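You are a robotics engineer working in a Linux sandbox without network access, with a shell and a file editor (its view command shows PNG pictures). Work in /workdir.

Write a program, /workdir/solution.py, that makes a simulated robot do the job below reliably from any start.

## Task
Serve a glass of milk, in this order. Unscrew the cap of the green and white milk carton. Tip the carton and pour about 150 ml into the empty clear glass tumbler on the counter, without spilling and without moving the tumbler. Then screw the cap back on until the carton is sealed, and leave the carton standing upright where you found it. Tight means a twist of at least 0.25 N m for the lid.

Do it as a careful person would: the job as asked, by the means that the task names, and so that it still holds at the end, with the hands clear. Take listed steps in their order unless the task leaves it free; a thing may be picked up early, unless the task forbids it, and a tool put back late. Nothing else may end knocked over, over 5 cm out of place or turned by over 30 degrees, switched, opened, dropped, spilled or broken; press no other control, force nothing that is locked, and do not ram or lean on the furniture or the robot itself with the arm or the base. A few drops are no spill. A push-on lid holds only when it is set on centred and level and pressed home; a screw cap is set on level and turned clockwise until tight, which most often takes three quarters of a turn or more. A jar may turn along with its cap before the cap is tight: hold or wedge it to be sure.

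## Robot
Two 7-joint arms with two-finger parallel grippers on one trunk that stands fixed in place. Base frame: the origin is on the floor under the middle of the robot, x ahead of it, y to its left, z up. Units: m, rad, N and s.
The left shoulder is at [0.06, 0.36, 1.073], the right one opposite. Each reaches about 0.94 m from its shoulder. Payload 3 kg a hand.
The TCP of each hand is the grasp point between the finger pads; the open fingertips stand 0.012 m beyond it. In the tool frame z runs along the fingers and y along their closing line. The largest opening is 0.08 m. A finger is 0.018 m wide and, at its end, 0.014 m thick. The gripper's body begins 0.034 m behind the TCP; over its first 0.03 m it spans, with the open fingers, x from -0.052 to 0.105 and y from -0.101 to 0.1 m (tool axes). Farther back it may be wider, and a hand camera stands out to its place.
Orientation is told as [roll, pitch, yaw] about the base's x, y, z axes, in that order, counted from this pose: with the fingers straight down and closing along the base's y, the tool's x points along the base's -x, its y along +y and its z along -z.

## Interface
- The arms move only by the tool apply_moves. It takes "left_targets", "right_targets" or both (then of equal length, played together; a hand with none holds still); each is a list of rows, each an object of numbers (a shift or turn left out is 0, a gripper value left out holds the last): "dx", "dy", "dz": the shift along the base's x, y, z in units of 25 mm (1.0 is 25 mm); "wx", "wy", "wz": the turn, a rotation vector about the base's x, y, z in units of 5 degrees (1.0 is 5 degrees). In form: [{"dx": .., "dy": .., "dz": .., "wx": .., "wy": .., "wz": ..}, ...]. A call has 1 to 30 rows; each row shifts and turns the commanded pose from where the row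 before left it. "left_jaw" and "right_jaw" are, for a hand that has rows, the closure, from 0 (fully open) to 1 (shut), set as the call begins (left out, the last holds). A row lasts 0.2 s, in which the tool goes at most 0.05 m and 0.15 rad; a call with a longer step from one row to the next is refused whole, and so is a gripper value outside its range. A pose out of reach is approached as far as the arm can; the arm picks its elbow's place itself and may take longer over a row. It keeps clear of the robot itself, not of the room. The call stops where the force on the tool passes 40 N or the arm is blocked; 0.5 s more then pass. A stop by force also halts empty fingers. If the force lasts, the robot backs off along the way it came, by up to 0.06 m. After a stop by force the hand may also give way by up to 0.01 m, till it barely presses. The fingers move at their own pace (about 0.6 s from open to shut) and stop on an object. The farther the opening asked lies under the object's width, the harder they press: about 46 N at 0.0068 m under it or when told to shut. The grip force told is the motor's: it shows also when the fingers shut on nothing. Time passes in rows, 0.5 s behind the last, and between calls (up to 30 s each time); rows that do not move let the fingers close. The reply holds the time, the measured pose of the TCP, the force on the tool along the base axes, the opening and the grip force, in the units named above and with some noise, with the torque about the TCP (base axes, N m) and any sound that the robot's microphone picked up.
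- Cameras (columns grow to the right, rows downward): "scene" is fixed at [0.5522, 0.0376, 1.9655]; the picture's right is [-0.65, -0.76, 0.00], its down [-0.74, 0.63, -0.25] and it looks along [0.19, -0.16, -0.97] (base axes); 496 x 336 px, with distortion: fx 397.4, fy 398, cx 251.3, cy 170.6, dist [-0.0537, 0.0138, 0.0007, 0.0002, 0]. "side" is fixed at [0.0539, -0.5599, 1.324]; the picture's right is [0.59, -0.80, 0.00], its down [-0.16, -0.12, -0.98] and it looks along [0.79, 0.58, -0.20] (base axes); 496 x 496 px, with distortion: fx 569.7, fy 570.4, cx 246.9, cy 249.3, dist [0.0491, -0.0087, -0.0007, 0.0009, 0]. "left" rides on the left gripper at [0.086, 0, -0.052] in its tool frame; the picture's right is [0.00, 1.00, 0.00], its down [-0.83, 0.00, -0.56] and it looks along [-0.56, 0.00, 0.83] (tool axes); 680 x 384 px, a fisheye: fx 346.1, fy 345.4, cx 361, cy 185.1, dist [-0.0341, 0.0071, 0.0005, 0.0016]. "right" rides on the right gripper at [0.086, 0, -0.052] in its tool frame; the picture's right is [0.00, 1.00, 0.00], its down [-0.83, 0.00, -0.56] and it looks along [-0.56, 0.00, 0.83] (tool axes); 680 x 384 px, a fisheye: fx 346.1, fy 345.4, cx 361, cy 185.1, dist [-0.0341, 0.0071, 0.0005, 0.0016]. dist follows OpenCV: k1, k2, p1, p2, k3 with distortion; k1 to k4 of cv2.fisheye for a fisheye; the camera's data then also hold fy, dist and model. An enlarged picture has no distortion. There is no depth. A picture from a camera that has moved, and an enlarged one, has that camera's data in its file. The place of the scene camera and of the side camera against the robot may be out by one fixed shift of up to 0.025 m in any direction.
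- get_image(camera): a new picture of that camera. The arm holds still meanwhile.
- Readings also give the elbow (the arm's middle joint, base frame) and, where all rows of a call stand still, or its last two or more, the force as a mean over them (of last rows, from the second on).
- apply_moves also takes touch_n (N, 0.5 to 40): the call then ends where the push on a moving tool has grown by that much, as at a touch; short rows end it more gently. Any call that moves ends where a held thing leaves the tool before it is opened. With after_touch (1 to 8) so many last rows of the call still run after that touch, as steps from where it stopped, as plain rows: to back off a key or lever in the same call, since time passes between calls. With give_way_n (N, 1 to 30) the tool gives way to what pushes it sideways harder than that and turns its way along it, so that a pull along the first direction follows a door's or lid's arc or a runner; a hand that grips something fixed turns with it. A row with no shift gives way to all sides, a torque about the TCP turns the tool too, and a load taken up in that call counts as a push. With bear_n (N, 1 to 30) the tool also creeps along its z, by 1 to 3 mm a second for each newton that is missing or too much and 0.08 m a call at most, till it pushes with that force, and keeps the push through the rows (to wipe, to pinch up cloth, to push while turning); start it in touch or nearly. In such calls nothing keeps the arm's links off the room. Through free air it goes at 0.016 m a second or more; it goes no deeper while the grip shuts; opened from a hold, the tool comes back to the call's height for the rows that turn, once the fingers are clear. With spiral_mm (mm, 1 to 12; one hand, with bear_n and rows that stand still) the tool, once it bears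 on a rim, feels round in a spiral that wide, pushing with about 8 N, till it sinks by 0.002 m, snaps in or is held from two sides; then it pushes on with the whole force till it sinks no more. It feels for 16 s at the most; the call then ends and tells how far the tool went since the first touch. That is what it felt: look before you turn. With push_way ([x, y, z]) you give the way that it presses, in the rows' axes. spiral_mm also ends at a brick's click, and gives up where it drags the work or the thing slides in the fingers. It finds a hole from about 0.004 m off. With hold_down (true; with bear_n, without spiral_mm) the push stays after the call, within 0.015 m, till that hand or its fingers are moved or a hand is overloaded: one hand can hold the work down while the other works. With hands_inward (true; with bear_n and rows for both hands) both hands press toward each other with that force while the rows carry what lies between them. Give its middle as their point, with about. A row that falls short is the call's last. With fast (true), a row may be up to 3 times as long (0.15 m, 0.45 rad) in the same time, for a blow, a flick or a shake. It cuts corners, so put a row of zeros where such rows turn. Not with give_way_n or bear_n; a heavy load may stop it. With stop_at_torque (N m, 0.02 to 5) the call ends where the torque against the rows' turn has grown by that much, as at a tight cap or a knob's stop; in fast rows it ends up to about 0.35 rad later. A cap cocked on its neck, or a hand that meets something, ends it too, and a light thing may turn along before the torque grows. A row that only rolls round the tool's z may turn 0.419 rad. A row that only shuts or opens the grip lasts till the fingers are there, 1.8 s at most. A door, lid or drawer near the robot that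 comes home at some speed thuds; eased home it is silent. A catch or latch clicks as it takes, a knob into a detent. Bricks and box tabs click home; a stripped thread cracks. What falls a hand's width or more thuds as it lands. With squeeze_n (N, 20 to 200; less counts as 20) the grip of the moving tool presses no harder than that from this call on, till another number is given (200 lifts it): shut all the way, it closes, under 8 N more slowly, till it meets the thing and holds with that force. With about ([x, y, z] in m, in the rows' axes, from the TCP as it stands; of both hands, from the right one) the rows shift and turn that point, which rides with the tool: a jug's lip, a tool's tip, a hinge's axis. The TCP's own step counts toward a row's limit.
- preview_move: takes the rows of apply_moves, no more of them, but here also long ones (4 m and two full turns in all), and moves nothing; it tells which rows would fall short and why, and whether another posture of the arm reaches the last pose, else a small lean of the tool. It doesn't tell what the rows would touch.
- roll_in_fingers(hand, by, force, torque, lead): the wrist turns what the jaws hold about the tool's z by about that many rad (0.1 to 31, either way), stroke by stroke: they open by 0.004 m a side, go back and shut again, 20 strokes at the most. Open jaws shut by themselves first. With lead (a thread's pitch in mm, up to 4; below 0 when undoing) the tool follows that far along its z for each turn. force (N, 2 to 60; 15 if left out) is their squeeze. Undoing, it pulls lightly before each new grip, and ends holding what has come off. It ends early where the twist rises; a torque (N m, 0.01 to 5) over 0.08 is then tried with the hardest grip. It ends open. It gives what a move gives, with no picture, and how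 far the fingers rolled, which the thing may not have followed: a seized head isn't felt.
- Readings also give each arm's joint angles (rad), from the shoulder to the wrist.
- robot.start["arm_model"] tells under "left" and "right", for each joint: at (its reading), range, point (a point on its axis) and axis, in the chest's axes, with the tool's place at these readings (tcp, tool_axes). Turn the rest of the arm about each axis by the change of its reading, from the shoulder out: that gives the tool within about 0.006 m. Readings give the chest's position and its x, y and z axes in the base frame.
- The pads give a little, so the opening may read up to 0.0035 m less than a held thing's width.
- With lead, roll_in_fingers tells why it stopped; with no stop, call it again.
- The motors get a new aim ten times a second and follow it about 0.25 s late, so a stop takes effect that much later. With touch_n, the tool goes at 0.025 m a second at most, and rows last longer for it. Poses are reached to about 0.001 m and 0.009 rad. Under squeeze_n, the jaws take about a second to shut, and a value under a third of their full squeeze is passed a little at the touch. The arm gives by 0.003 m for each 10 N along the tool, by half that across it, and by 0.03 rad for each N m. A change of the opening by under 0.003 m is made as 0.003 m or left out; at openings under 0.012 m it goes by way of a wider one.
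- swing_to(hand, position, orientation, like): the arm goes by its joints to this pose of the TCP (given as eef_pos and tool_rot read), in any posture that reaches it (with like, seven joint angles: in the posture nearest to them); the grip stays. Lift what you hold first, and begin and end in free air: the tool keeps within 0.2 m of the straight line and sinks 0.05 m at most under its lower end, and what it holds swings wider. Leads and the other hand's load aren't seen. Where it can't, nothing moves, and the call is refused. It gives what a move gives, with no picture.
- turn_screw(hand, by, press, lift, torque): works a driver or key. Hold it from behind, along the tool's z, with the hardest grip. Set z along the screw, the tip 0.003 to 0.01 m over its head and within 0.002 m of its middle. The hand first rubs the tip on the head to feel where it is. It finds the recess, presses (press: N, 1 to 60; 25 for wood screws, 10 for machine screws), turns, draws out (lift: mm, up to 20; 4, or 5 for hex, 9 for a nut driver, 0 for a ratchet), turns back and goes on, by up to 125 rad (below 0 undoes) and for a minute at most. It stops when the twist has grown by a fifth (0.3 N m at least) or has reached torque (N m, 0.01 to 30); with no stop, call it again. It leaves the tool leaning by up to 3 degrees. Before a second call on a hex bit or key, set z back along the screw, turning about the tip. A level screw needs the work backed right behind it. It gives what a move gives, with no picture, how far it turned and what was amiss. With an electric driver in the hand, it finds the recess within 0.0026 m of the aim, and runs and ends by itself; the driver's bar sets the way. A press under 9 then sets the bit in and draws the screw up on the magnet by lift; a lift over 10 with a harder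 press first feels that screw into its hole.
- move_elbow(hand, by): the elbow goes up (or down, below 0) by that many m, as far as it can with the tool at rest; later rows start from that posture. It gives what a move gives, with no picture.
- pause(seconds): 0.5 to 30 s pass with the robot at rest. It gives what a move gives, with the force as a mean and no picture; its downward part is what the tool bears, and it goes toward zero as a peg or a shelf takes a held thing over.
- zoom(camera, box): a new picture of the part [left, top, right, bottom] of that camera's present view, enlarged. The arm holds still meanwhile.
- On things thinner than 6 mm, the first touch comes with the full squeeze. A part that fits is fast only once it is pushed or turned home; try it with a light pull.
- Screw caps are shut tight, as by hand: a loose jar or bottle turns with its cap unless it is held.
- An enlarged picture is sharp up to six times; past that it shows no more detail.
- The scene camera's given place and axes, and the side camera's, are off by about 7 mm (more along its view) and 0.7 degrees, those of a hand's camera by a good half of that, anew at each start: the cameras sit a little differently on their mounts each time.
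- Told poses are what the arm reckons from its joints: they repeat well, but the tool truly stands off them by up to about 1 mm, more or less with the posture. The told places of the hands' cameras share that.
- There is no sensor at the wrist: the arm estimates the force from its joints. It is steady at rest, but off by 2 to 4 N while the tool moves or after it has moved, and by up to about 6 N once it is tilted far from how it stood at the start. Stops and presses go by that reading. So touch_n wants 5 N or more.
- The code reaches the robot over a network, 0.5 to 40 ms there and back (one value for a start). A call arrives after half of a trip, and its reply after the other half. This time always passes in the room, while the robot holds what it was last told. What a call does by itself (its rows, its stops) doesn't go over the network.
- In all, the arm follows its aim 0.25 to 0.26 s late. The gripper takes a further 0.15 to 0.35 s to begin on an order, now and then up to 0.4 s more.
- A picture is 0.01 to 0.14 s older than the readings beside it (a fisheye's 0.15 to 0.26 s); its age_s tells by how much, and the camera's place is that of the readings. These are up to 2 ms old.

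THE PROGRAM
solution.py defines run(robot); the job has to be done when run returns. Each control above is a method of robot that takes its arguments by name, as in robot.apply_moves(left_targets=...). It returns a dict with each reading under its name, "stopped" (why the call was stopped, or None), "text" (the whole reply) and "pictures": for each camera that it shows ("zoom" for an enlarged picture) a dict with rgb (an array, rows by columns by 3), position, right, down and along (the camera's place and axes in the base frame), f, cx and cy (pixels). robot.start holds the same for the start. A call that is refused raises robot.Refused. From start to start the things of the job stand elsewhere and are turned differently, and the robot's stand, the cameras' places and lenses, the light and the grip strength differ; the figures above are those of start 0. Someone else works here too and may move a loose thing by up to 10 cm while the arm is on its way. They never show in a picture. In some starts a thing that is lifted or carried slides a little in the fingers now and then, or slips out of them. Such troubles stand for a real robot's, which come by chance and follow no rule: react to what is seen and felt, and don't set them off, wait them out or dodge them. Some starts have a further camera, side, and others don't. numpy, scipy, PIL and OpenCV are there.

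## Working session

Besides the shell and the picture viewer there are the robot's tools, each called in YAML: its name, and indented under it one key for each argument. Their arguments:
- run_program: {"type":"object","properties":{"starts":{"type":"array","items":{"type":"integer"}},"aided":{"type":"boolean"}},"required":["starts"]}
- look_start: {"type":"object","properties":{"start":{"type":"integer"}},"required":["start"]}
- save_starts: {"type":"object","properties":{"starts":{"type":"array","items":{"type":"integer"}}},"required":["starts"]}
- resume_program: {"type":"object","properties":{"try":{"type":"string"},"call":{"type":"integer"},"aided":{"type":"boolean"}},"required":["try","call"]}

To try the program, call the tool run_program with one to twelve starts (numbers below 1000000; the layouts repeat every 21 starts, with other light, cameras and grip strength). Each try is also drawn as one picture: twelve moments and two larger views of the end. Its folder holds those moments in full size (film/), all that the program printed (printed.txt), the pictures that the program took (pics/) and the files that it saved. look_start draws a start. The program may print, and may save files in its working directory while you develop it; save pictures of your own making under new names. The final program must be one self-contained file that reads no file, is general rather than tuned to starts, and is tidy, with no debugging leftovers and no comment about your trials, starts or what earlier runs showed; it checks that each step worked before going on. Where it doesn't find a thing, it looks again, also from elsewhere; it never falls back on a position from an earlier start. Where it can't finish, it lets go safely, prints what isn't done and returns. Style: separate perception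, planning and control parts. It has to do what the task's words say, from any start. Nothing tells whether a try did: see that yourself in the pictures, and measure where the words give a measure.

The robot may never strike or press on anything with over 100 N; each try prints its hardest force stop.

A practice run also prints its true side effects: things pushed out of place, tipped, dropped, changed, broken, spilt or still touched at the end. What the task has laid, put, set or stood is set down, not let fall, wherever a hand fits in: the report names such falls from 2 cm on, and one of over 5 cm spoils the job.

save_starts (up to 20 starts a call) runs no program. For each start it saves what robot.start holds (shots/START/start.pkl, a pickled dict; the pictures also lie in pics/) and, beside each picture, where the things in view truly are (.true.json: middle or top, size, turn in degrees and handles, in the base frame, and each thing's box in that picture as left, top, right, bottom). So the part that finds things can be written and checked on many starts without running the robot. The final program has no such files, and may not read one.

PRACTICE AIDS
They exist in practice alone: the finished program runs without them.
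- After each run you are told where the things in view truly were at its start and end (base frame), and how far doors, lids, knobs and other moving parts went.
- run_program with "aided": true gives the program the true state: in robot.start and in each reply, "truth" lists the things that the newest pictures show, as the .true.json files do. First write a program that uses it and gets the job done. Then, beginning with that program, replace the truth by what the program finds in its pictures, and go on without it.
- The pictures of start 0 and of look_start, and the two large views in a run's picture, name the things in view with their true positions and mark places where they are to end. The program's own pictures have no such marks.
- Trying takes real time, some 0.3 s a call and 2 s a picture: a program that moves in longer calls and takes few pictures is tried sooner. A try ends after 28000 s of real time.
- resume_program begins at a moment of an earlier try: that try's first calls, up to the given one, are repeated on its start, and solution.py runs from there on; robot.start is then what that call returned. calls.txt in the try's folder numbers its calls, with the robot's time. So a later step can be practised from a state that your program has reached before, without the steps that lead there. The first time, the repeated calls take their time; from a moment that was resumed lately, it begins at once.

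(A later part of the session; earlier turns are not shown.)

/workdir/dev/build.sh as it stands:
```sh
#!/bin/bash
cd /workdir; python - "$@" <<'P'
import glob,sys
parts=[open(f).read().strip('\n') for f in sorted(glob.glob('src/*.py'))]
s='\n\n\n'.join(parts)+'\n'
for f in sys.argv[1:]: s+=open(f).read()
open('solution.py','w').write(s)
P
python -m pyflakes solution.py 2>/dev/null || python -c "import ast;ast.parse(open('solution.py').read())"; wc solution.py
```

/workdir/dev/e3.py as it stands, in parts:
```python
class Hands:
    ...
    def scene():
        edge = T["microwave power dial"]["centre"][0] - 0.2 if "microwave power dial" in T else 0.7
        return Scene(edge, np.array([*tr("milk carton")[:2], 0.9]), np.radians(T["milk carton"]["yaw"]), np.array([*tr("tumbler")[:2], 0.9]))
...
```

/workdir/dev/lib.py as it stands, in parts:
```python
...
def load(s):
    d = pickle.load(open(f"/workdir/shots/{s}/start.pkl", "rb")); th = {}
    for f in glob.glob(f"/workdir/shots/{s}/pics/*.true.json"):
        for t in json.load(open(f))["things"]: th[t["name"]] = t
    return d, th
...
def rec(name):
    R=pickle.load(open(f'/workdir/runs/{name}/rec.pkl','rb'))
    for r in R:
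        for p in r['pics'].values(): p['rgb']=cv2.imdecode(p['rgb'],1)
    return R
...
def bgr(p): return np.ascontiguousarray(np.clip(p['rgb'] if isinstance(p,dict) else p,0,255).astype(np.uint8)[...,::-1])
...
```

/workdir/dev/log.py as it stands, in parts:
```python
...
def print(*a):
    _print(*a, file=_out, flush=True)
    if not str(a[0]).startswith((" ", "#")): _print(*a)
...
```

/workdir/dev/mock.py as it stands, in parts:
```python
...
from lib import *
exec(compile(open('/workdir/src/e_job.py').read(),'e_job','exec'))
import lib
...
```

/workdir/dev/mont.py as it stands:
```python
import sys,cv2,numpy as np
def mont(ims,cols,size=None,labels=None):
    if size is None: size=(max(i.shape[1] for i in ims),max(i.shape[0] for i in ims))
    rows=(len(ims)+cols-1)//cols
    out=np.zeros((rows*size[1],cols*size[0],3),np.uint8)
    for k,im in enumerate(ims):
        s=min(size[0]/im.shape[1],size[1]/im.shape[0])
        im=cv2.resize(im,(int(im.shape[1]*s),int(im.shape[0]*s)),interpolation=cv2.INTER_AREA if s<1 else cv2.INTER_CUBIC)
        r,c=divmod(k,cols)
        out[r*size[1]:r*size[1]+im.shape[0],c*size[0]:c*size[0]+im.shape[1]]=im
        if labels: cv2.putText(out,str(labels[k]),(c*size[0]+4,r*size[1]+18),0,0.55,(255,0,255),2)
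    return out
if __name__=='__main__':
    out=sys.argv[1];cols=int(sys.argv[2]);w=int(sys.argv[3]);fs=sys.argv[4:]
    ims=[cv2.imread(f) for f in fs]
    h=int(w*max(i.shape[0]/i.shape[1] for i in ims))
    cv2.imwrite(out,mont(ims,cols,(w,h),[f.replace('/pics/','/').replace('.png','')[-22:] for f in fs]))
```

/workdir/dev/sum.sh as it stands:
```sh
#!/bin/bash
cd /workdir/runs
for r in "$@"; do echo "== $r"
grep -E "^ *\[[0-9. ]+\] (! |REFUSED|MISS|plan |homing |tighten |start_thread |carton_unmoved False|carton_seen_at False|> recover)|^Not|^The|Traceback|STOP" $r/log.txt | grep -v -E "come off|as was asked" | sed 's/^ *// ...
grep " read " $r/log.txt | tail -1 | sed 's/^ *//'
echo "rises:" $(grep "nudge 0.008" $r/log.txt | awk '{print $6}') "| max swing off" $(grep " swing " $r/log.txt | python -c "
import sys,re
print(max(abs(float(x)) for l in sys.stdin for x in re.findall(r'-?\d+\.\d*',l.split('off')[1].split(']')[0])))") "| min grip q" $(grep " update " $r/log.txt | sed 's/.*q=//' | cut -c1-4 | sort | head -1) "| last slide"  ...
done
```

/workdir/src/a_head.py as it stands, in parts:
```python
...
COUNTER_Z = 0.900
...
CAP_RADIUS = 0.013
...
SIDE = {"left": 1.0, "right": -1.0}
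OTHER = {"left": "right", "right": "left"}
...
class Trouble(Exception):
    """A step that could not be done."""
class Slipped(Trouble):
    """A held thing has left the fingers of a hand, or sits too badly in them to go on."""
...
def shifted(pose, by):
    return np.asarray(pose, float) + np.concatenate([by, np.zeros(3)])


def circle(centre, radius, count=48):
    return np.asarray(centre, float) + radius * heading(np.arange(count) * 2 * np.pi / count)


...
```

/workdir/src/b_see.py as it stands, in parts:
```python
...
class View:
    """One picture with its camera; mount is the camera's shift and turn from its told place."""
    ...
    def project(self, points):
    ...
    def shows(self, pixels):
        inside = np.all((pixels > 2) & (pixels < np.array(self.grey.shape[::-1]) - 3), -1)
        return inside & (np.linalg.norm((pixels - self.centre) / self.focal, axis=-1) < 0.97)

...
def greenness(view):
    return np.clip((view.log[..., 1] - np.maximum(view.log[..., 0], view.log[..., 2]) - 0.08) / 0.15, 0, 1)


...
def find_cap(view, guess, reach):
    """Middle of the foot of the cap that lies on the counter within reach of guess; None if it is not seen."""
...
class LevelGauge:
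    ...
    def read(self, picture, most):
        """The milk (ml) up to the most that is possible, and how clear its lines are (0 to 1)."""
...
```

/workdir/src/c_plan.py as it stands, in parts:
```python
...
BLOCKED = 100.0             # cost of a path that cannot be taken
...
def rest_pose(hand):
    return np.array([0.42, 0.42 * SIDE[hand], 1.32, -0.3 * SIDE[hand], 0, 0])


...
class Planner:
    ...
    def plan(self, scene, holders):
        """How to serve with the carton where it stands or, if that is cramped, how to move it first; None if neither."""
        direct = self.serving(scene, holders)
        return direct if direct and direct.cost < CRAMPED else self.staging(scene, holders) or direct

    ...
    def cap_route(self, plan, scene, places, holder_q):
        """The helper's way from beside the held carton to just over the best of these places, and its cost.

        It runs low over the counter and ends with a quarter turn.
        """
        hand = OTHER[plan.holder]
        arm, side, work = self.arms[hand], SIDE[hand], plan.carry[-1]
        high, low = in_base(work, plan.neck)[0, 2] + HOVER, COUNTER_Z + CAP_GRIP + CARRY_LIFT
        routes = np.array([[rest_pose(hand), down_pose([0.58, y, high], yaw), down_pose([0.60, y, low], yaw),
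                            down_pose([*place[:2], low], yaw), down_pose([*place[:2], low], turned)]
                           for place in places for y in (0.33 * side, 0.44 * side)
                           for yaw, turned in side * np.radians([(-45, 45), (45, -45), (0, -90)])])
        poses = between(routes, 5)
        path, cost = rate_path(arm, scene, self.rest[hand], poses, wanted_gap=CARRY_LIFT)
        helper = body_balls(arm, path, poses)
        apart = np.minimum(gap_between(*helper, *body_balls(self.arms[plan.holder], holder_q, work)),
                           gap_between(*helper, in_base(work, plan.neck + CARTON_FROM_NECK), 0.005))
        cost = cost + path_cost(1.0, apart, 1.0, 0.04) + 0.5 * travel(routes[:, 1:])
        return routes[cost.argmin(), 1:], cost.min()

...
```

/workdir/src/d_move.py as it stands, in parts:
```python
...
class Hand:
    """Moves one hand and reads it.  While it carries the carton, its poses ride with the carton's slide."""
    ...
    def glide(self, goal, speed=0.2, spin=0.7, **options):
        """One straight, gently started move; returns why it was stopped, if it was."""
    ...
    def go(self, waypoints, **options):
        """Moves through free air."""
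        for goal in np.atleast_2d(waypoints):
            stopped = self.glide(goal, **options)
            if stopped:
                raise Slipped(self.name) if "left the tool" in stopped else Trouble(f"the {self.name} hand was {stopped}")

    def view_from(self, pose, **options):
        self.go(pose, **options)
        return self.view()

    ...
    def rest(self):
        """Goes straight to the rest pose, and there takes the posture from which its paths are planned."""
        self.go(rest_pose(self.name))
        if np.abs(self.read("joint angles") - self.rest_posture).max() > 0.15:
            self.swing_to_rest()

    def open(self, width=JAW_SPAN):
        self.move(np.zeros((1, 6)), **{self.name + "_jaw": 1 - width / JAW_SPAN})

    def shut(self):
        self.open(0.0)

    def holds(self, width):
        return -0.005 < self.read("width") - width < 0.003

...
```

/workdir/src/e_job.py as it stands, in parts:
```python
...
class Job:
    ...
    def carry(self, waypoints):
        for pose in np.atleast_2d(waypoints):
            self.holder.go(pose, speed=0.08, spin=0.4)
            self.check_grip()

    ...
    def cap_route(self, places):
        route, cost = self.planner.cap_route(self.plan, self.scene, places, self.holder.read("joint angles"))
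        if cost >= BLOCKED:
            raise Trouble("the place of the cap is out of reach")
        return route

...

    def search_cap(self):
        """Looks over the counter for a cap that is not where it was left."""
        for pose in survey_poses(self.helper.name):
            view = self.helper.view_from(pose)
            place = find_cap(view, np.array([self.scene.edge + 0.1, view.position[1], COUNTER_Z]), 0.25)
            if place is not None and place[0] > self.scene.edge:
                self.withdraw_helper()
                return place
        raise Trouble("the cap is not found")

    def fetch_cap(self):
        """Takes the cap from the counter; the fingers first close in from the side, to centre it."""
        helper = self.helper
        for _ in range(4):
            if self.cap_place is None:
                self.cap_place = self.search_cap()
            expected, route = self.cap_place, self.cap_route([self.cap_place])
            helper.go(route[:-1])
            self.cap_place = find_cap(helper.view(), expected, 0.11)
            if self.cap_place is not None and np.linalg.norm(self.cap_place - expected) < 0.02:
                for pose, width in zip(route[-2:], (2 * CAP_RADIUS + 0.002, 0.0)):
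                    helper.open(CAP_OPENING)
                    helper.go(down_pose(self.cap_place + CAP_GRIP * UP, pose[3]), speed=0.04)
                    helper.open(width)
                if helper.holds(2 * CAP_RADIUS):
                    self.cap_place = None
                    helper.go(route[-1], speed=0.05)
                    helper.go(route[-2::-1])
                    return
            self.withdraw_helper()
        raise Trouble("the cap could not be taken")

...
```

View /workdir/runs/031_start59/film.png

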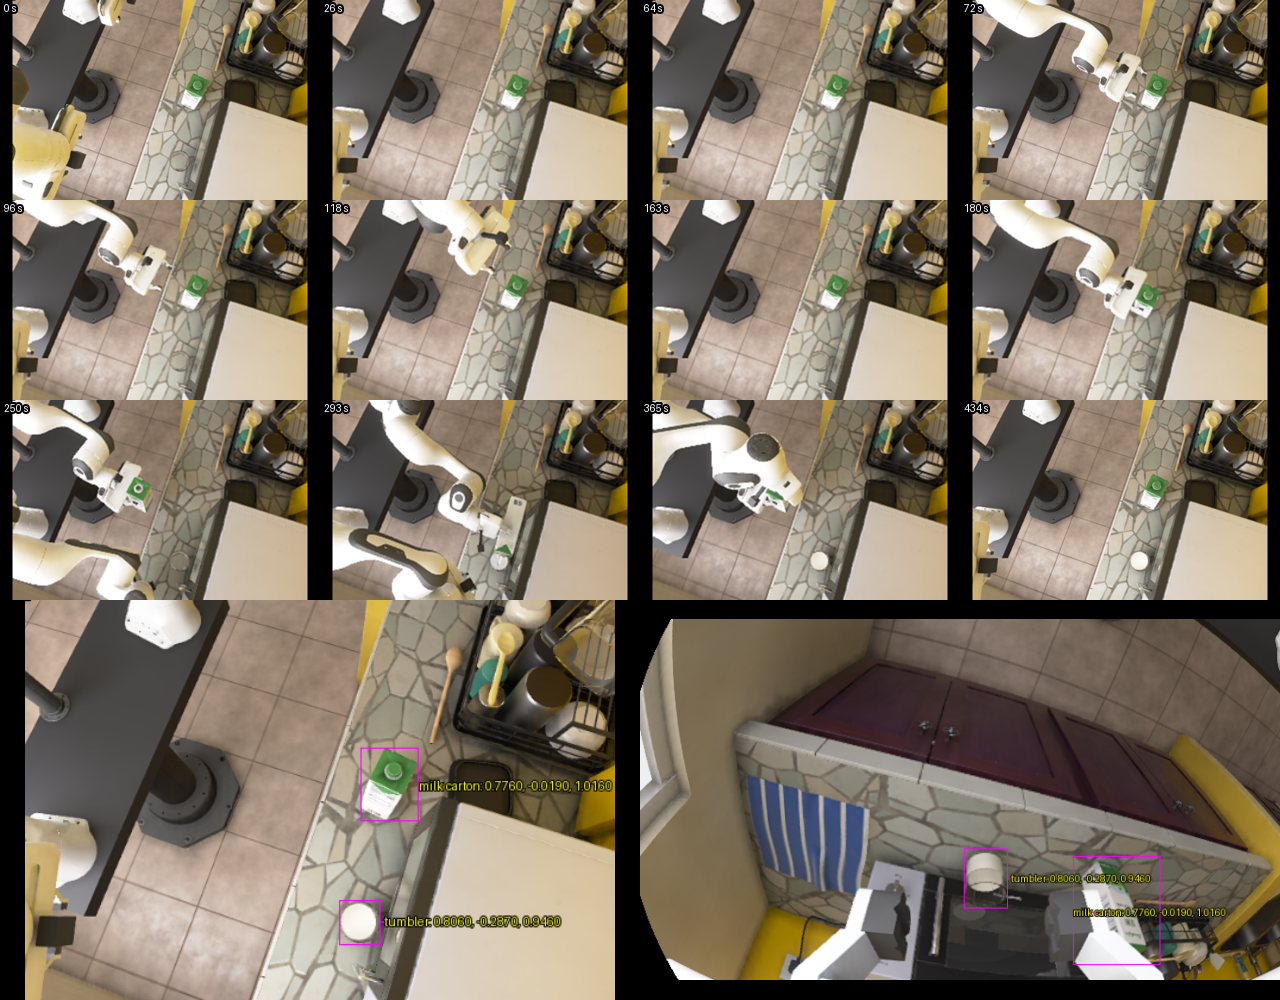

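```bash
cd /workdir/runs; grep -l "left the tool" */log.txt */printed.txt 2>/dev/null; for f in $(grep -l "left the tool" */log.txt); do echo $f; grep -n -B12 -A6 "left the tool" $f | cut -c1-170 | head -40; done
```

```text
007_start9/log.txt
015_start26/printed.txt
007_start9/log.txt
10-miss right [-0.0007  0.0007 -0.004 ] [ 0.58   -0.0561  1.06   -0.6283  1.5708  3.1416] [-0.072  0.543  1.061  2.114 -1.909  1.883 -0.796]
11-carry: t=53.6 F [-1.5  5.2  0.3] w 0.0666 carton [ 0.591 -0.064  1.01 ] -37.0 4 lid [ 0.584 -0.06   1.125] 4 glass [ 0.873 -0.241]
12-carry: t=54.7 F [-1.7  7.5  1.7] w 0.0666 carton [ 0.592 -0.068  1.015] -37.0 5 lid [ 0.584 -0.063  1.129] 5 glass [ 0.873 -0.241]
13-cap: t=59.4 F [-2.1 -1.3  2.4] w 0.0801 carton [ 0.592 -0.068  1.015] -37.0 5 lid [ 0.585 -0.063  1.129] 5 glass [ 0.873 -0.241]
14-cap: t=60.8 F [-2.1 -3.   0.7] w 0.0801 carton [ 0.592 -0.068  1.015] -37.0 5 lid [ 0.585 -0.063  1.129] 5 glass [ 0.873 -0.241]
15-#44 t=97.1 roll_in_fingers STOP: it has come off its thread and is still held
16-#44 roll_in_fingers text: fingers rolled: -5.079
17-#44 roll_in_fingers text: strokes: 4
18-['fingers rolled: -5.079', 'strokes: 4', 'stopped: it has come off its thread and is still held']
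19-off: t=97.1 F [-2.2 -2.2  1.2] w 0.0258 carton [ 0.591 -0.067  1.013] -36.0 2 lid [ 0.588 -0.064  1.135] 1 glass [ 0.873 -0.241]
20-lifted: t=99.0 F [-1.4  0.8  1.3] w 0.0258 carton [ 0.591 -0.067  1.013] -36.0 2 lid [ 0.588 -0.064  1.171] 0 glass [ 0.873 -0.241]
21-pouring -40.0 2.233352476668898
22:#54 t=116.1 apply_moves STOP: stopped in row 4 (left hand): the held thing left the tool; the commanded pose is now the measured one
23-#54 apply_moves text: heard: thud
24-watch: t=116.1 F [-2.3 -0.4  1.8] w 0.0 carton [ 0.591 -0.067  1.013] -36.0 2 lid [ 0.825 -0.124  0.905] 180 glass [ 0.873 -0.241]
25-#57 t=123.5 apply_moves STOP: stopped in row 14 (right hand): the force on the tool passed its limit at 40 N (the readings are from after the stop); the commanded pose
26-#57 apply_moves text: stops so far: 1, the hardest at 40 N
27-beside: t=123.5 F [-7.4  5.7  2.1] w 0.067 carton [ 0.722 -0.309  1.005] -44.0 36 lid [ 0.825 -0.124  0.905] 180 glass [ 0.873 -0.241]
28:#59 t=125.8 apply_moves STOP: stopped in row 9 (right hand): the held thing left the tool; the commanded pose is now the measured one
29-#59 apply_moves text: stops so far: 1, the hardest at 40 N
30-#60 apply_moves text: stops so far: 1, the hardest at 40 N
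31-#61 apply_moves text: stops so far: 1, the hardest at 40 N
32-tilted: t=129.9 F [-2.8  6.   3.1] w 0.0 carton [ 0.761 -0.331  0.938] -108.0 90 lid [ 0.825 -0.124  0.905] 180 glass [ 0.873 -0.241]
33-#63 apply_moves text: stops so far: 1, the hardest at 40 N
34-#64 apply_moves text: stops so far: 1, the hardest at 40 N
```

```bash
cd /workdir; python - <<'P'
p='src/c_plan.py'; s=open(p).read()
s=s.replace('''        hand = OTHER[plan.holder]
        arm, side, work = self.arms[hand], SIDE[hand], plan.carry[-1]
''','''        if not len(places):
            return None, BLOCKED
        hand = OTHER[plan.holder]
        arm, side, work = self.arms[hand], SIDE[hand], plan.carry[-1]
''')
open(p,'w').write(s)
P
cat > dev/capdrop.py <<'P'


# ---- practice: let the cap fall from its low way over the counter
_go = Hand.go; _done = []
def _go2(h, waypoints, **k):
    j = _J[0]; w = np.atleast_2d(waypoints)
    if _stack and _stack[-1] == DROP_IN and h is j.helper and len(w) == 3 and not _done and h.holds(2 * CAP_RADIUS):
        _done.append(1)
        if DROP_IN == "park_cap":
            _go(h, w[:2]); _go(h, w[1] + 0.93 * (w[2] - w[1])); h.glide(w[2], **{h.name + "_jaw": 0.55})
        else:
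            h.glide(w[0], **{h.name + "_jaw": 0.55})
        h.shut(); raise Slipped(h.name)
    return _go(h, waypoints, **k)
Hand.go = _go2
_run = run
def run(robot):
    global DROP_IN
    DROP_IN = "park_cap" if int(robot.start["left_eef_pos"][0] * 1e4) % 2 else "fetch_cap"
    _log0 = _print("drop in", DROP_IN)
    _run(robot)
P
dev/build.sh dev/log.py dev/capdrop.py
```

```text
 1717 10320 86853 solution.py
```

run_program:
  starts: [53,58,61,62]
  aided: true

```text
start 53: the program ran to its end; ended at 312 s after 226 calls; force stops 0; side effects: none; picture: runs/033_start53/film.png
truly, at the start (base frame, m): milk carton middle [0.778, 0.069, 1.016], turned -56.0 degrees; tumbler middle [0.774, -0.247, 0.946], turned -137.0 degrees; lid middle [0.778, 0.069, 1.131], turned -56.0 degrees
truly, at the end (base frame, m): milk carton middle [0.779, 0.068, 1.016], turned -57.0 degrees; tumbler middle [0.774, -0.247, 0.946], turned -137.0 degrees
truly, parts that move: microwave door turns from 0 (shut) to 100 (open) degrees: 0 at the start, 0 to 0 on the way, 0 at the end; microwave power dial turns from 0 (shut) to 180 (open) degrees: 180 at the start, 180 to 180 on the way, 180 at the end; microwave timer dial turns from 0 (shut) to 300 (open) degrees: 0 at the start, 0 to 0 on the way, 0 at the end; microwave turntable turns from 0 (shut) to 90 (open) degrees: 0 at the start, 0 to 0 on the way, 0 at the end
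drop in park_cap

start 58: the program ran to its end; ended at 472 s after 300 calls; force stops 0; side effects: none; picture: runs/033_start58/film.png
truly, at the start (base frame, m): milk carton middle [0.705, 0.04, 1.016], turned -96.0 degrees; tumbler middle [0.748, -0.17, 0.946], turned 108.0 degrees; lid middle [0.705, 0.04, 1.131], turned -96.0 degrees; microwave door middle [0.878, -0.224, 1.041], turned to 0.0 degrees (shut 0.0, open 100.0); microwave power dial middle [0.85, -0.453, 1.094], turned to 180.0 degrees (shut 0.0, open 180.0)
truly, at the end (base frame, m): milk carton middle [0.706, 0.04, 1.016], turned -97.0 degrees; tumbler middle [0.748, -0.17, 0.946], turned 108.0 degrees
truly, parts that move: microwave door turns from 0 (shut) to 100 (open) degrees: 0 at the start, 0 to 0 on the way, 0 at the end; microwave power dial turns from 0 (shut) to 180 (open) degrees: 180 at the start, 180 to 180 on the way, 180 at the end; microwave timer dial turns from 0 (shut) to 300 (open) degrees: 0 at the start, 0 to 0 on the way, 0 at the end; microwave turntable turns from 0 (shut) to 90 (open) degrees: 0 at the start, 0 to 0 on the way, 0 at the end
drop in fetch_cap
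Not done: screw the cap on (the place of the cap is out of reach).

start 61: the program ran to its end; ended at 344 s after 236 calls; force stops 0; side effects: none; picture: runs/033_start61/film.png
truly, at the start (base frame, m): milk carton middle [0.796, 0.08, 1.016], turned 147.0 degrees; tumbler middle [0.754, -0.062, 0.946], turned 174.0 degrees; lid middle [0.796, 0.08, 1.131], turned 147.0 degrees
truly, at the end (base frame, m): milk carton middle [0.795, 0.081, 1.016], turned 147.0 degrees; tumbler middle [0.754, -0.062, 0.946], turned 174.0 degrees
truly, parts that move: microwave door turns from 0 (shut) to 100 (open) degrees: 0 at the start, 0 to 0 on the way, 0 at the end; microwave power dial turns from 0 (shut) to 180 (open) degrees: 180 at the start, 180 to 180 on the way, 180 at the end; microwave timer dial turns from 0 (shut) to 300 (open) degrees: 0 at the start, 0 to 0 on the way, 0 at the end; microwave turntable turns from 0 (shut) to 90 (open) degrees: 0 at the start, 0 to 0 on the way, 0 at the end
drop in fetch_cap

start 62: the program ran to its end; ended at 360 s after 237 calls; force stops 0; side effects: none; picture: runs/033_start62/film.png
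truly, at the start (base frame, m): milk carton middle [0.781, 0.103, 1.016], turned 84.0 degrees; tumbler middle [0.808, -0.237, 0.946], turned -113.0 degrees; lid middle [0.781, 0.103, 1.131], turned 84.0 degrees
truly, at the end (base frame, m): milk carton middle [0.781, 0.102, 1.016], turned 84.0 degrees; tumbler middle [0.808, -0.237, 0.946], turned -113.0 degrees
truly, parts that move: microwave door turns from 0 (shut) to 100 (open) degrees: 0 at the start, 0 to 0 on the way, 0 at the end; microwave power dial turns from 0 (shut) to 180 (open) degrees: 180 at the start, 180 to 180 on the way, 180 at the end; microwave timer dial turns from 0 (shut) to 300 (open) degrees: 0 at the start, 0 to 0 on the way, 0 at the end; microwave turntable turns from 0 (shut) to 90 (open) degrees: 0 at the start, 0 to 0 on the way, 0 at the end
drop in park_cap
```

```bash
cd /workdir/runs; ../dev/sum.sh 033_*; for r in 033_*; do echo $r; grep -E "find_cap|search_cap|fetch_cap|thud" $r/log.txt | sed 's/^ *//' | cut -c1-170 | head -16; done
```

```text
== 033_start53
[27 51.1] plan left cost 0.77 neck 0.093 yaw 33 end [ 0.58   -0.02    1.06    0.5828] cap_yaw 0.58 move False (3.2s)
[64 146.3] ! park_cap Slipped('what the right hand held has slipped')
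[64 146.3] ! open_carton Slipped('what the right hand held has slipped')
[64 146.3] > recover
[183 262.3] start_thread True lid [0.585, -0.018, 1.151] y-102.0 t0 
[211 288.9] tighten 264 deg 
[142 196.4] read 153 ml q=0.73 tilt 58.5 age 0.22 Fz -5.7 
rises: 3.7 | max swing off 0.0402 | min grip q 0.94 | last slide 0.96 [-0.1 -0.1] 0.3
== 033_start58
[27 51.2] plan left cost 0.69 neck 0.093 yaw -6 end [0.58   0.06   1.06   0.3876] cap_yaw 0.00 move False (3.8s)
[153 235.7] ! fetch_cap Slipped('what the right hand held has slipped')
[153 235.7] ! close_carton Slipped('what the right hand held has slipped')
[153 235.7] > recover
[166 254.9] ! fetch_cap Trouble('the place of the cap is out of reach')
[166 254.9] ! close_carton Trouble('the place of the cap is out of reach')
[166 254.9] > recover
[207 323.9] plan left cost 0.72 neck 0.093 yaw -7 end [0.58   0.06   1.06   0.3832] cap_yaw 0.00 move False (1.2s)
[226 351.7] ! fetch_cap Trouble('the place of the cap is out of reach')
[226 351.7] ! close_carton Trouble('the place of the cap is out of reach')
[226 351.7] > recover
[240 368.9] REFUSED swing_to it found no way there; nothing moved
[240 368.9] ! set_down Refused('it found no way there; nothing moved')
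[240 368.9] ! recover Refused('it found no way there; nothing moved')
[267 423.3] plan left cost 0.80 neck 0.093 yaw -7 end [ 0.58   -0.1     1.06   -0.1293] cap_yaw 0.00 move False (1.0s)
[286 449.6] ! fetch_cap Trouble('the place of the cap is out of reach')
[286 449.6] ! close_carton Trouble('the place of the cap is out of reach')
[286 449.6] > recover
Not done: screw the cap on (the place of the cap is out of reach).
[130 198.3] read 153 ml q=0.73 tilt 53.7 age 0.214 Fz -5.9 
rises: | max swing off 0.0959 | min grip q 0.95 | last slide 0.99 [0. 0.] 0.0
== 033_start61
[27 51.8] plan right cost 1.05 neck 0.093 yaw -33 end [ 0.58   -0.06    1.06   -0.5787] cap_yaw -0.68 move False (2.8s)
[152 228.3] ! fetch_cap Slipped('what the left hand held has slipped')
[152 228.3] ! close_carton Slipped('what the left hand held has slipped')
[152 228.3] > recover
[187 286.6] start_thread True lid [0.584, -0.064, 1.153] y-156.0 t1 
[220 317.6] tighten 292 deg 
[129 191.7] read 154 ml q=0.63 tilt 52.3 age 0.233 Fz -8.4 
rises: 3.5 | max swing off 0.0216 | min grip q 0.95 | last slide 0.95 [0. 0.4] -0.3
== 033_start62
[27 50.7] plan right cost 1.65 neck 0.093 yaw -6 end [ 0.58    0.02    1.06   -0.5994] cap_yaw -0.58 move False (5.8s)
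[64 147.0] ! park_cap Slipped('what the left hand held has slipped')
[64 147.0] ! open_carton Slipped('what the left hand held has slipped')
[64 147.0] > recover
[192 310.6] start_thread True lid [0.583, 0.017, 1.152] y122.0 t0 
[222 337.7] tighten 276 deg 
[136 211.5] read 158 ml q=0.53 tilt 53.7 age 0.222 Fz -6.7 
rises: 7.9 8.2 8.0 4.3 | max swing off 0.0576 | min grip q 0.88 | last slide 1.00 [-0.5 0.3] -0.1
033_start53
[152 212.3] > fetch_cap
[152 212.3] > search_cap
[154 214.6] find_cap [ 0.7469 -0.4477  0.9   ] off [ -53.1 -195.6] lid [0.744, -0.448, 0.905] y139.0 t0 
[161 224.6] find_cap [ 0.744  -0.4486  0.9   ] off [-2.9 -0.9] lid [0.744, -0.448, 0.905] y139.0 t0 
033_start58
[66 155.3] find_cap [ 0.7036 -0.4412  0.9   ] off [ 5.6 -1.2] lid [0.702, -0.443, 0.905] y156.0 t0 
[140 213.8] > fetch_cap
[144 219.9] find_cap [ 0.7042 -0.4405  0.9   ] off [0.5 0.7] lid [0.702, -0.443, 0.905] y156.0 t0 
[153 235.7] ! fetch_cap Slipped('what the right hand held has slipped')
[156 241.5] > fetch_cap
[156 241.5] > search_cap
[158 243.8] find_cap None off None lid [0.704, -0.441, 0.905] y161.0 t0 (0.3s)
[160 246.1] find_cap None off None lid [0.704, -0.441, 0.905] y161.0 t0 
[162 248.9] find_cap [0.7338 0.2119 0.9   ] off [-14.2 267.4] lid [0.704, -0.441, 0.905] y161.0 t0 
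[166 254.9] ! fetch_cap Trouble('the place of the cap is out of reach')
[226 351.7] > fetch_cap
[226 351.7] ! fetch_cap Trouble('the place of the cap is out of reach')
[286 449.6] > fetch_cap
[286 449.6] ! fetch_cap Trouble('the place of the cap is out of reach')
033_start61
[66 149.8] find_cap [0.7512 0.4388 0.9   ] off [ 1.2 -1.2] lid [0.75, 0.44, 0.905] y-37.0 t0 
[139 206.8] > fetch_cap
[143 212.9] find_cap [0.7513 0.4393 0.9   ] off [0.2 0.5] lid [0.75, 0.44, 0.905] y-37.0 t0 
[152 228.3] ! fetch_cap Slipped('what the left hand held has slipped')
[156 235.6] > fetch_cap
[156 235.6] > search_cap
[158 237.9] find_cap [0.7504 0.4376 0.9   ] off [-49.6 189.3] lid [0.75, 0.437, 0.905] y-51.0 t0 (0.3s)
[165 248.2] find_cap [0.7519 0.4368 0.9   ] off [ 1.5 -0.9] lid [0.75, 0.437, 0.905] y-51.0 t0 
033_start62
[146 230.1] > fetch_cap
[146 230.1] > search_cap
[148 232.4] find_cap [0.756 0.438 0.9  ] off [-46.  189.6] lid [0.751, 0.441, 0.905] y-137.0 t0 
[155 242.2] find_cap [0.7572 0.4379 0.9   ] off [ 1.1 -0.1] lid [0.751, 0.441, 0.905] y-137.0 t0 
```

```bash
cd /workdir/dev; cat > t48.py <<'P'
from lib import *
import re
name='033_start58'; R=rec(name)
m=re.search(r'calibrate \d+ spots \[(.*?)\] \[(.*?)\]',open(f'/workdir/runs/{name}/log.txt').read()); M=dict(left=np.array(m[1].split(),float)/1e3,right=np.array(m[2].split(),float)/1e3)
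ims=[]
for n in (144,158,160,162):
    p=R[n]['pics']['right']; v=View(p,M['right']); im=bgr(p); u=v.project(np.array([.704,-.441,.905])); cv2.circle(im,tuple(u.astype(int)),25,(0,0,255),1); print(n,u,v.shows(u))
    ims.append(im); g=cv2.cvtColor((greenness(v)*255).astype(np.uint8),cv2.COLOR_GRAY2BGR); ims.append(g)
cv2.imwrite('/workdir/v/a.png',mont(ims,2))
P
python t48.py; grep -n -B6 -A3 REFUSED ../runs/033_start58/log.txt | cut -c1-150
```

```text
144 [337.933 266.282] True
158 [155.706  -9.916] False
160 [185.009 -95.894] False
162 [148.244 100.417] True
129- [226 351.7] > recover
130-  [232 358.0] > set_down
131-   [233 360.5] apply_moves STOP: stopped in row 10 (left hand): the force on the tool changed by as much as was asked; the commanded pose now l
132-   [233 360.5] lower left ends [ 0.6 -0.3 -0.3] F [-1.6 -0.8 -2.3] 
133-   [235 363.0] shut left 0.0665 52.2 
134-   [238 366.9] carton_seen_at True milk carton [0.706, 0.04, 1.016] y-97.0 t0 
135:   [240 368.9] REFUSED swing_to it found no way there; nothing moved
136-   [240 368.9] ! set_down Refused('it found no way there; nothing moved')
137-  [240 368.9] ! recover Refused('it found no way there; nothing moved')
138- [240 368.9] > close_carton
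```

View /workdir/v/a.png

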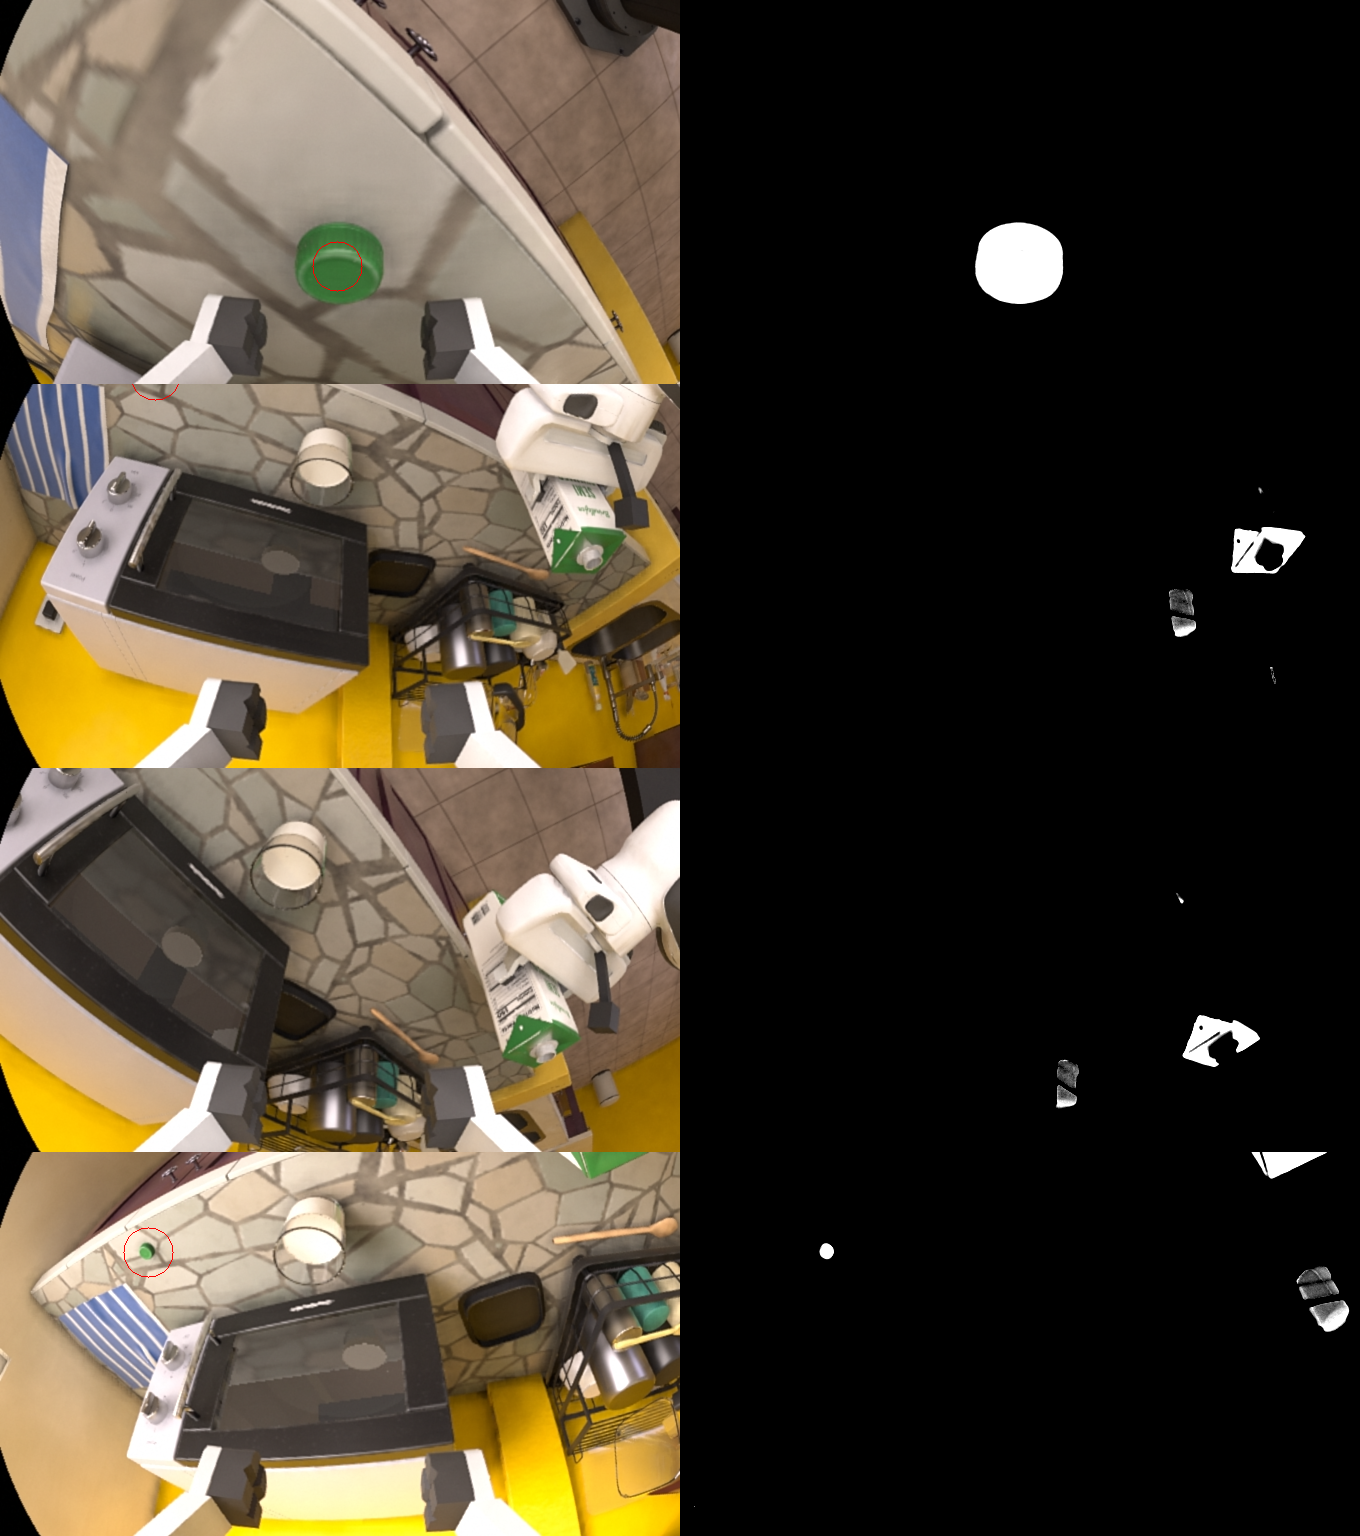

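```bash
cd /workdir/dev; cat > t49.py <<'P'
from lib import *
R=pickle.load(open('/workdir/runs/033_start58/rec.pkl','rb'))
for a,b in zip(R,R[1:]):
    if b['name']=='swing_to' or b['n']==241:
        h=b['kw'].get('hand','left'); o=OTHER[h]
        prev=[r for r in R if r['n']<b['n'] and h+'_joint angles' in r['rep']][-1]['rep']
        print(b['n'],b['tag'][-22:],h,np.array(prev[h+'_eef_pos']),np.array(prev[h+'_joint angles']),'->',np.array(b['rep'].get(h+'_joint angles',[0])),'other',np.array(prev[o+'_eef_pos']),round(b['rep']['clock']-prev['clock'],1))
P
python t49.py; grep -h -c REFUSED ../runs/0[13][139]*/log.txt | tr '\n' ' '; grep -h " swing " ../runs/0[13][139]*/log.txt | wc -l
```

```text
15 ton/move_carton/survey left [0.419 0.421 1.32 ] [-0.265 -0.539  0.063  1.955  0.035  1.723 -0.51 ] -> [ 0.112 -0.548 -0.182  1.951 -0.094  1.73  -0.363] other [ 0.42 -0.42  1.32] 1.4
27 ton/move_carton/survey right [ 0.419 -0.419  1.32 ] [-0.321 -0.543  0.103  1.957  0.056  1.723 -0.529] -> [ 0.068 -0.545 -0.154  1.953 -0.08   1.724 -0.374] other [0.42 0.42 1.32] 1.5
29 ove_carton/take_carton left [0.42 0.42 1.32] [ 0.11  -0.548 -0.182  1.951 -0.093  1.728 -0.365] -> [-0.538 -0.62   1.049  2.328 -2.335  0.367 -0.223] other [ 0.42 -0.42  1.32] 3.8
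70 open_carton right [ 0.421 -0.42   1.319] [-0.543 -0.56   0.248  1.953  0.129  1.731 -0.602] -> [ 0.068 -0.545 -0.155  1.953 -0.079  1.724 -0.374] other [0.58 0.06 1.06] 1.8
166 n/fetch_cap/search_cap right [ 0.42  -0.42   1.319] [ 0.346 -0.585 -0.328  1.951 -0.183  1.744 -0.26 ] -> [ 0.077 -0.545 -0.159  1.95  -0.084  1.728 -0.368] other [0.58 0.06 1.06] 1.2
180 recover/set_down left [0.54  0.059 1.201] [-0.499 -0.583  1.019  2.332 -2.316  0.389 -0.278] -> [ 0.112 -0.546 -0.182  1.951 -0.098  1.73  -0.361] other [ 0.42 -0.42  1.32] 3.7
195 ton/move_carton/survey left [0.42  0.421 1.32 ] [-0.304 -0.536  0.089  1.95   0.045  1.728 -0.515] -> [ 0.113 -0.546 -0.182  1.948 -0.096  1.735 -0.356] other [ 0.42 -0.42  1.32] 1.4
207 ton/move_carton/survey right [ 0.419 -0.419  1.32 ] [-0.319 -0.543  0.099  1.957  0.058  1.724 -0.525] -> [ 0.075 -0.543 -0.157  1.951 -0.084  1.73  -0.375] other [0.42 0.42 1.32] 1.3
209 ove_carton/take_carton left [0.42 0.42 1.32] [ 0.112 -0.543 -0.182  1.946 -0.094  1.735 -0.356] -> [-0.529 -0.611  1.042  2.33  -2.34   0.374 -0.227] other [ 0.42 -0.42  1.32] 3.7
241 ton/move_carton/survey left [0.54 0.06 1.2 ] [-0.503 -0.585  1.021  2.334 -2.332  0.391 -0.258] -> [ 0.23  -0.557 -0.257  1.943 -0.133  1.742 -0.314] other [ 0.419 -0.42   1.321] 7.2
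255 ton/move_carton/survey left [0.42  0.418 1.32 ] [-0.157 -0.538 -0.003  1.957  0.     1.719 -0.454] -> [ 0.112 -0.55  -0.183  1.953 -0.094  1.726 -0.356] other [ 0.42 -0.42  1.32] 1.2
267 ton/move_carton/survey right [ 0.419 -0.419  1.32 ] [-0.326 -0.546  0.105  1.958  0.061  1.721 -0.531] -> [ 0.07  -0.539 -0.155  1.948 -0.08   1.733 -0.379] other [0.42 0.42 1.32] 1.3
269 ove_carton/take_carton left [0.42 0.42 1.32] [ 0.11  -0.55  -0.182  1.953 -0.094  1.726 -0.356] -> [ 1.522 -0.45  -0.787  2.463 -2.356  0.963 -0.909] other [ 0.42 -0.42  1.32] 3.8
300 recover/set_down left [0.542 0.061 1.201] [ 1.555 -0.466 -0.815  2.463 -2.363  0.972 -0.922] -> [ 0.117 -0.548 -0.185  1.951 -0.098  1.73  -0.354] other [ 0.419 -0.42   1.319] 3.8
3 3 3 3 0 0 0 0 0 0 0 0 0 0 0 0 0 0 0 0 0 0 0 0 0 0 0 0 1 0 0 132
```

```bash
cd /workdir; python - <<'P'
p='src/e_job.py'; s=open(p).read()
old=s[s.index("    def search_cap(self):"):s.index("    def fetch_cap(self):")]
new='''    def search_cap(self):
        """Looks over the helper's side of the counter for a cap whose place is not known."""
        side = SIDE[self.helper.name]
        middle = np.array([self.scene.edge + 0.1, 0.35 * side, COUNTER_Z])
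        for forward, outward in ((0.06, 0.0), (0.12, -0.1), (0.12, 0.08)):
            view = self.helper.view_from(shifted(rest_pose(self.helper.name), [forward, outward * side, 0]))
            place = find_cap(view, middle, 0.28)
            if place is not None and place[0] > self.scene.edge:
                self.helper.rest()
                return place
        raise Trouble("the cap is not found")

'''
s=s.replace(old,new)
s=s.replace('''            if self.cap_place is None:
                self.cap_place = self.search_cap()
            expected, route = self.cap_place, self.cap_route([self.cap_place])
            helper.go(route[:-1])
''','''            expected, self.cap_place = self.search_cap() if self.cap_place is None else self.cap_place, None
            route = self.cap_route([expected])
            helper.go(route[:-1])
''')
open(p,'w').write(s)
P
sed -n '/def fetch_cap/,/could not be taken/p' src/e_job.py; cd dev; cat > t50.py <<'P'
from lib import *
import re
# search from the rest pose is not recorded; check the run time of the large region
name='033_start58'; R=rec(name); v=View(R[162]['pics']['right']); t=time.time()
print(find_cap(v,np.array([.75,-.35,.9]),.28),time.time()-t)
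P
python t50.py
```

```text
    def fetch_cap(self):
        """Takes the cap from the counter; the fingers first close in from the side, to centre it."""
        helper = self.helper
        for _ in range(4):
            expected, self.cap_place = self.search_cap() if self.cap_place is None else self.cap_place, None
            route = self.cap_route([expected])
            helper.go(route[:-1])
            self.cap_place = find_cap(helper.view(), expected, 0.11)
            if self.cap_place is not None and np.linalg.norm(self.cap_place - expected) < 0.02:
                for pose, width in zip(route[-2:], (2 * CAP_RADIUS + 0.002, 0.0)):
                    helper.open(CAP_OPENING)
                    helper.go(down_pose(self.cap_place + CAP_GRIP * UP, pose[3]), speed=0.04)
                    helper.open(width)
                if helper.holds(2 * CAP_RADIUS):
                    self.cap_place = None
                    helper.go(route[-1], speed=0.05)
                    helper.go(route[-2::-1])
                    return
            self.withdraw_helper()
        raise Trouble("the cap could not be taken")
[ 0.694 -0.45   0.9  ] 0.18791699409484863
```

```bash
cd /workdir; python - <<'P'
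p='src/e_job.py'; s=open(p).read()
s=s.replace('''            expected, self.cap_place = self.search_cap() if self.cap_place is None else self.cap_place, None
''','''            expected = self.search_cap() if self.cap_place is None else self.cap_place
            self.cap_place = None
''')
open(p,'w').write(s)
P
dev/build.sh; python - <<'P'
import re,ast
s=open('/workdir/solution.py').read()
t=ast.parse(s)
names=set()
for n in ast.walk(t):
    if isinstance(n,(ast.FunctionDef,ast.ClassDef)): names.add(n.name)
    if isinstance(n,ast.Name) and isinstance(n.ctx,ast.Store): names.add(n.id)
    if isinstance(n,ast.Attribute) and isinstance(n.ctx,ast.Store): names.add(n.attr)
    if isinstance(n,ast.alias): names.add(n.asname or n.name)
print([n for n in names if len(re.findall(r'\b'+n+r'\b',s))<2])
L=s.split('\n'); print(sum(len(l)>120 for l in L), max(map(len,L)))
for i,l in enumerate(L):
    if len(l)>120: print(i+1,l)
P
```

```text
 1600  9546 80285 solution.py
['run']
26 135
237         slope = np.array([sensitivity(views[a], p) @ owner[a] - sensitivity(views[b], q) @ owner[b] for a, b, p, q in matches])
254     colours = cv2.remap(view.rgb, places.reshape(-1, len(offsets), 2), None, cv2.INTER_LINEAR, None, cv2.BORDER_REPLICATE)
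285             moved = [view.project(outline(guess + (change + 0.01 * e) * spread, view)[0][keep]) for e in np.eye(len(guess))]
358     place, quality = fit_outline([view], carton_outline, [*foot[:2], yaw], (0.005, 0.005, 0.05), (0.006, 0.004, 0.002, 0.0012))
458             keep = np.flatnonzero(sound & (np.abs(values) > np.percentile(np.abs(values[sound]), 70)))[:int(6000 / sigma)]
468         now, seen = self.first.sample(ink, slid(points, np.atleast_2d(slides)) @ pose_axes(self.grasp).T + self.grasp[:3])
476             fit = optimize.minimize(lambda p: -self._likeness(ink, marks, p * self.SCALE)[0], simplex[0], method="Nelder-Mead",
504         inner = ((neck - CAP_SKIRT * UP, CAP_RADIUS, view, -65, 65, 5) if capped else (neck, NECK_RADIUS, view, 125, 235, 5))
505         points = np.concatenate([facing_arc(neck - FLANGE_DROP * UP, FLANGE_RADIUS, view, -100, 100, 10), facing_arc(*inner)])
514     return fit_outline(views, outline, guess + shifts[contrast.argmax()], (0.002, 0.002, 0.001), (0.0012, 0.001, 0.0007))
527     scores = cv2.filter2D(np.sqrt(green) * seen, -1, inside / inside.sum() - around / around.sum(), borderType=cv2.BORDER_CONSTANT)
551         self.walls = [np.array([facing_arc(foot + h * UP, milk_radius(h), empty, middle - 55, middle + 55, 10).reshape(-1, 3)
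557         strips = np.array([view.sample(view.log, wall)[0] for wall in self.walls]).reshape(2, len(self.HEIGHTS), 10, 6, 3).mean(3)
566         near, far = (np.max([ndimage.map_coordinates(wall, np.broadcast_arrays(rows + slant * (strips - 4.5), strips), order=1).mean(1)
589     + [(0, s * y, z, r) for s in (-1, 1) for y, z, r in ((0.06, -0.13, 0.03), (0.047, 0, 0.012), (0.055, -0.025, 0.014))])
790     for x, y, z, *angles in ((0.47, 0.25, 1.33, -25, 20, 0), (0.58, 0.28, 1.31, -55, 8, 0), (0.54, 0.06, 1.30, 15, 15, 0),
861         """How to serve with the carton where it stands or, if that is cramped, how to move it first; None if neither."""
891             plan = move and move.cost < bound - 1.5 and self.serving(replace(scene, carton=foot, carton_yaw=yaw), holders)
899         return way and replace(way, ready_posture=way.end_posture, reach=way.leave, carry=way.carry[::-1], leave=way.reach)
1021         routes = np.array([[rest_pose(helper), shifted(view, 0.12 * UP - 0.05 * heading(view[3])), view] for view in views])
1076         seconds = max(np.linalg.norm(goal[:3] - here) / speed, (np.hypot(yaw + roll, pitch) + np.linalg.norm(lag)) / spin, 0.01)
1092                 raise Slipped(self.name) if "left the tool" in stopped else Trouble(f"the {self.name} hand was {stopped}")
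1236             glass, margin = (self.scene.glass, np.inf) if self.milk else find_glass(views, hidden=carton_corners(carton, yaw))
1294             if not confirmed and pose is stand_off and not carton_seen_at(self.holder.view(), self.scene.carton, grasp[3]):
1303         if likeness < 0.45 or np.hypot(up, forward) > 0.012 or abs(angle) > np.radians(10) or not self.holder.holds(CARTON_SIDE):
1528             way = self.planner.pouring(self.holder.name, self.scene, self.holder.aim, self.holder.read("joint angles"), self.plan.neck)
```

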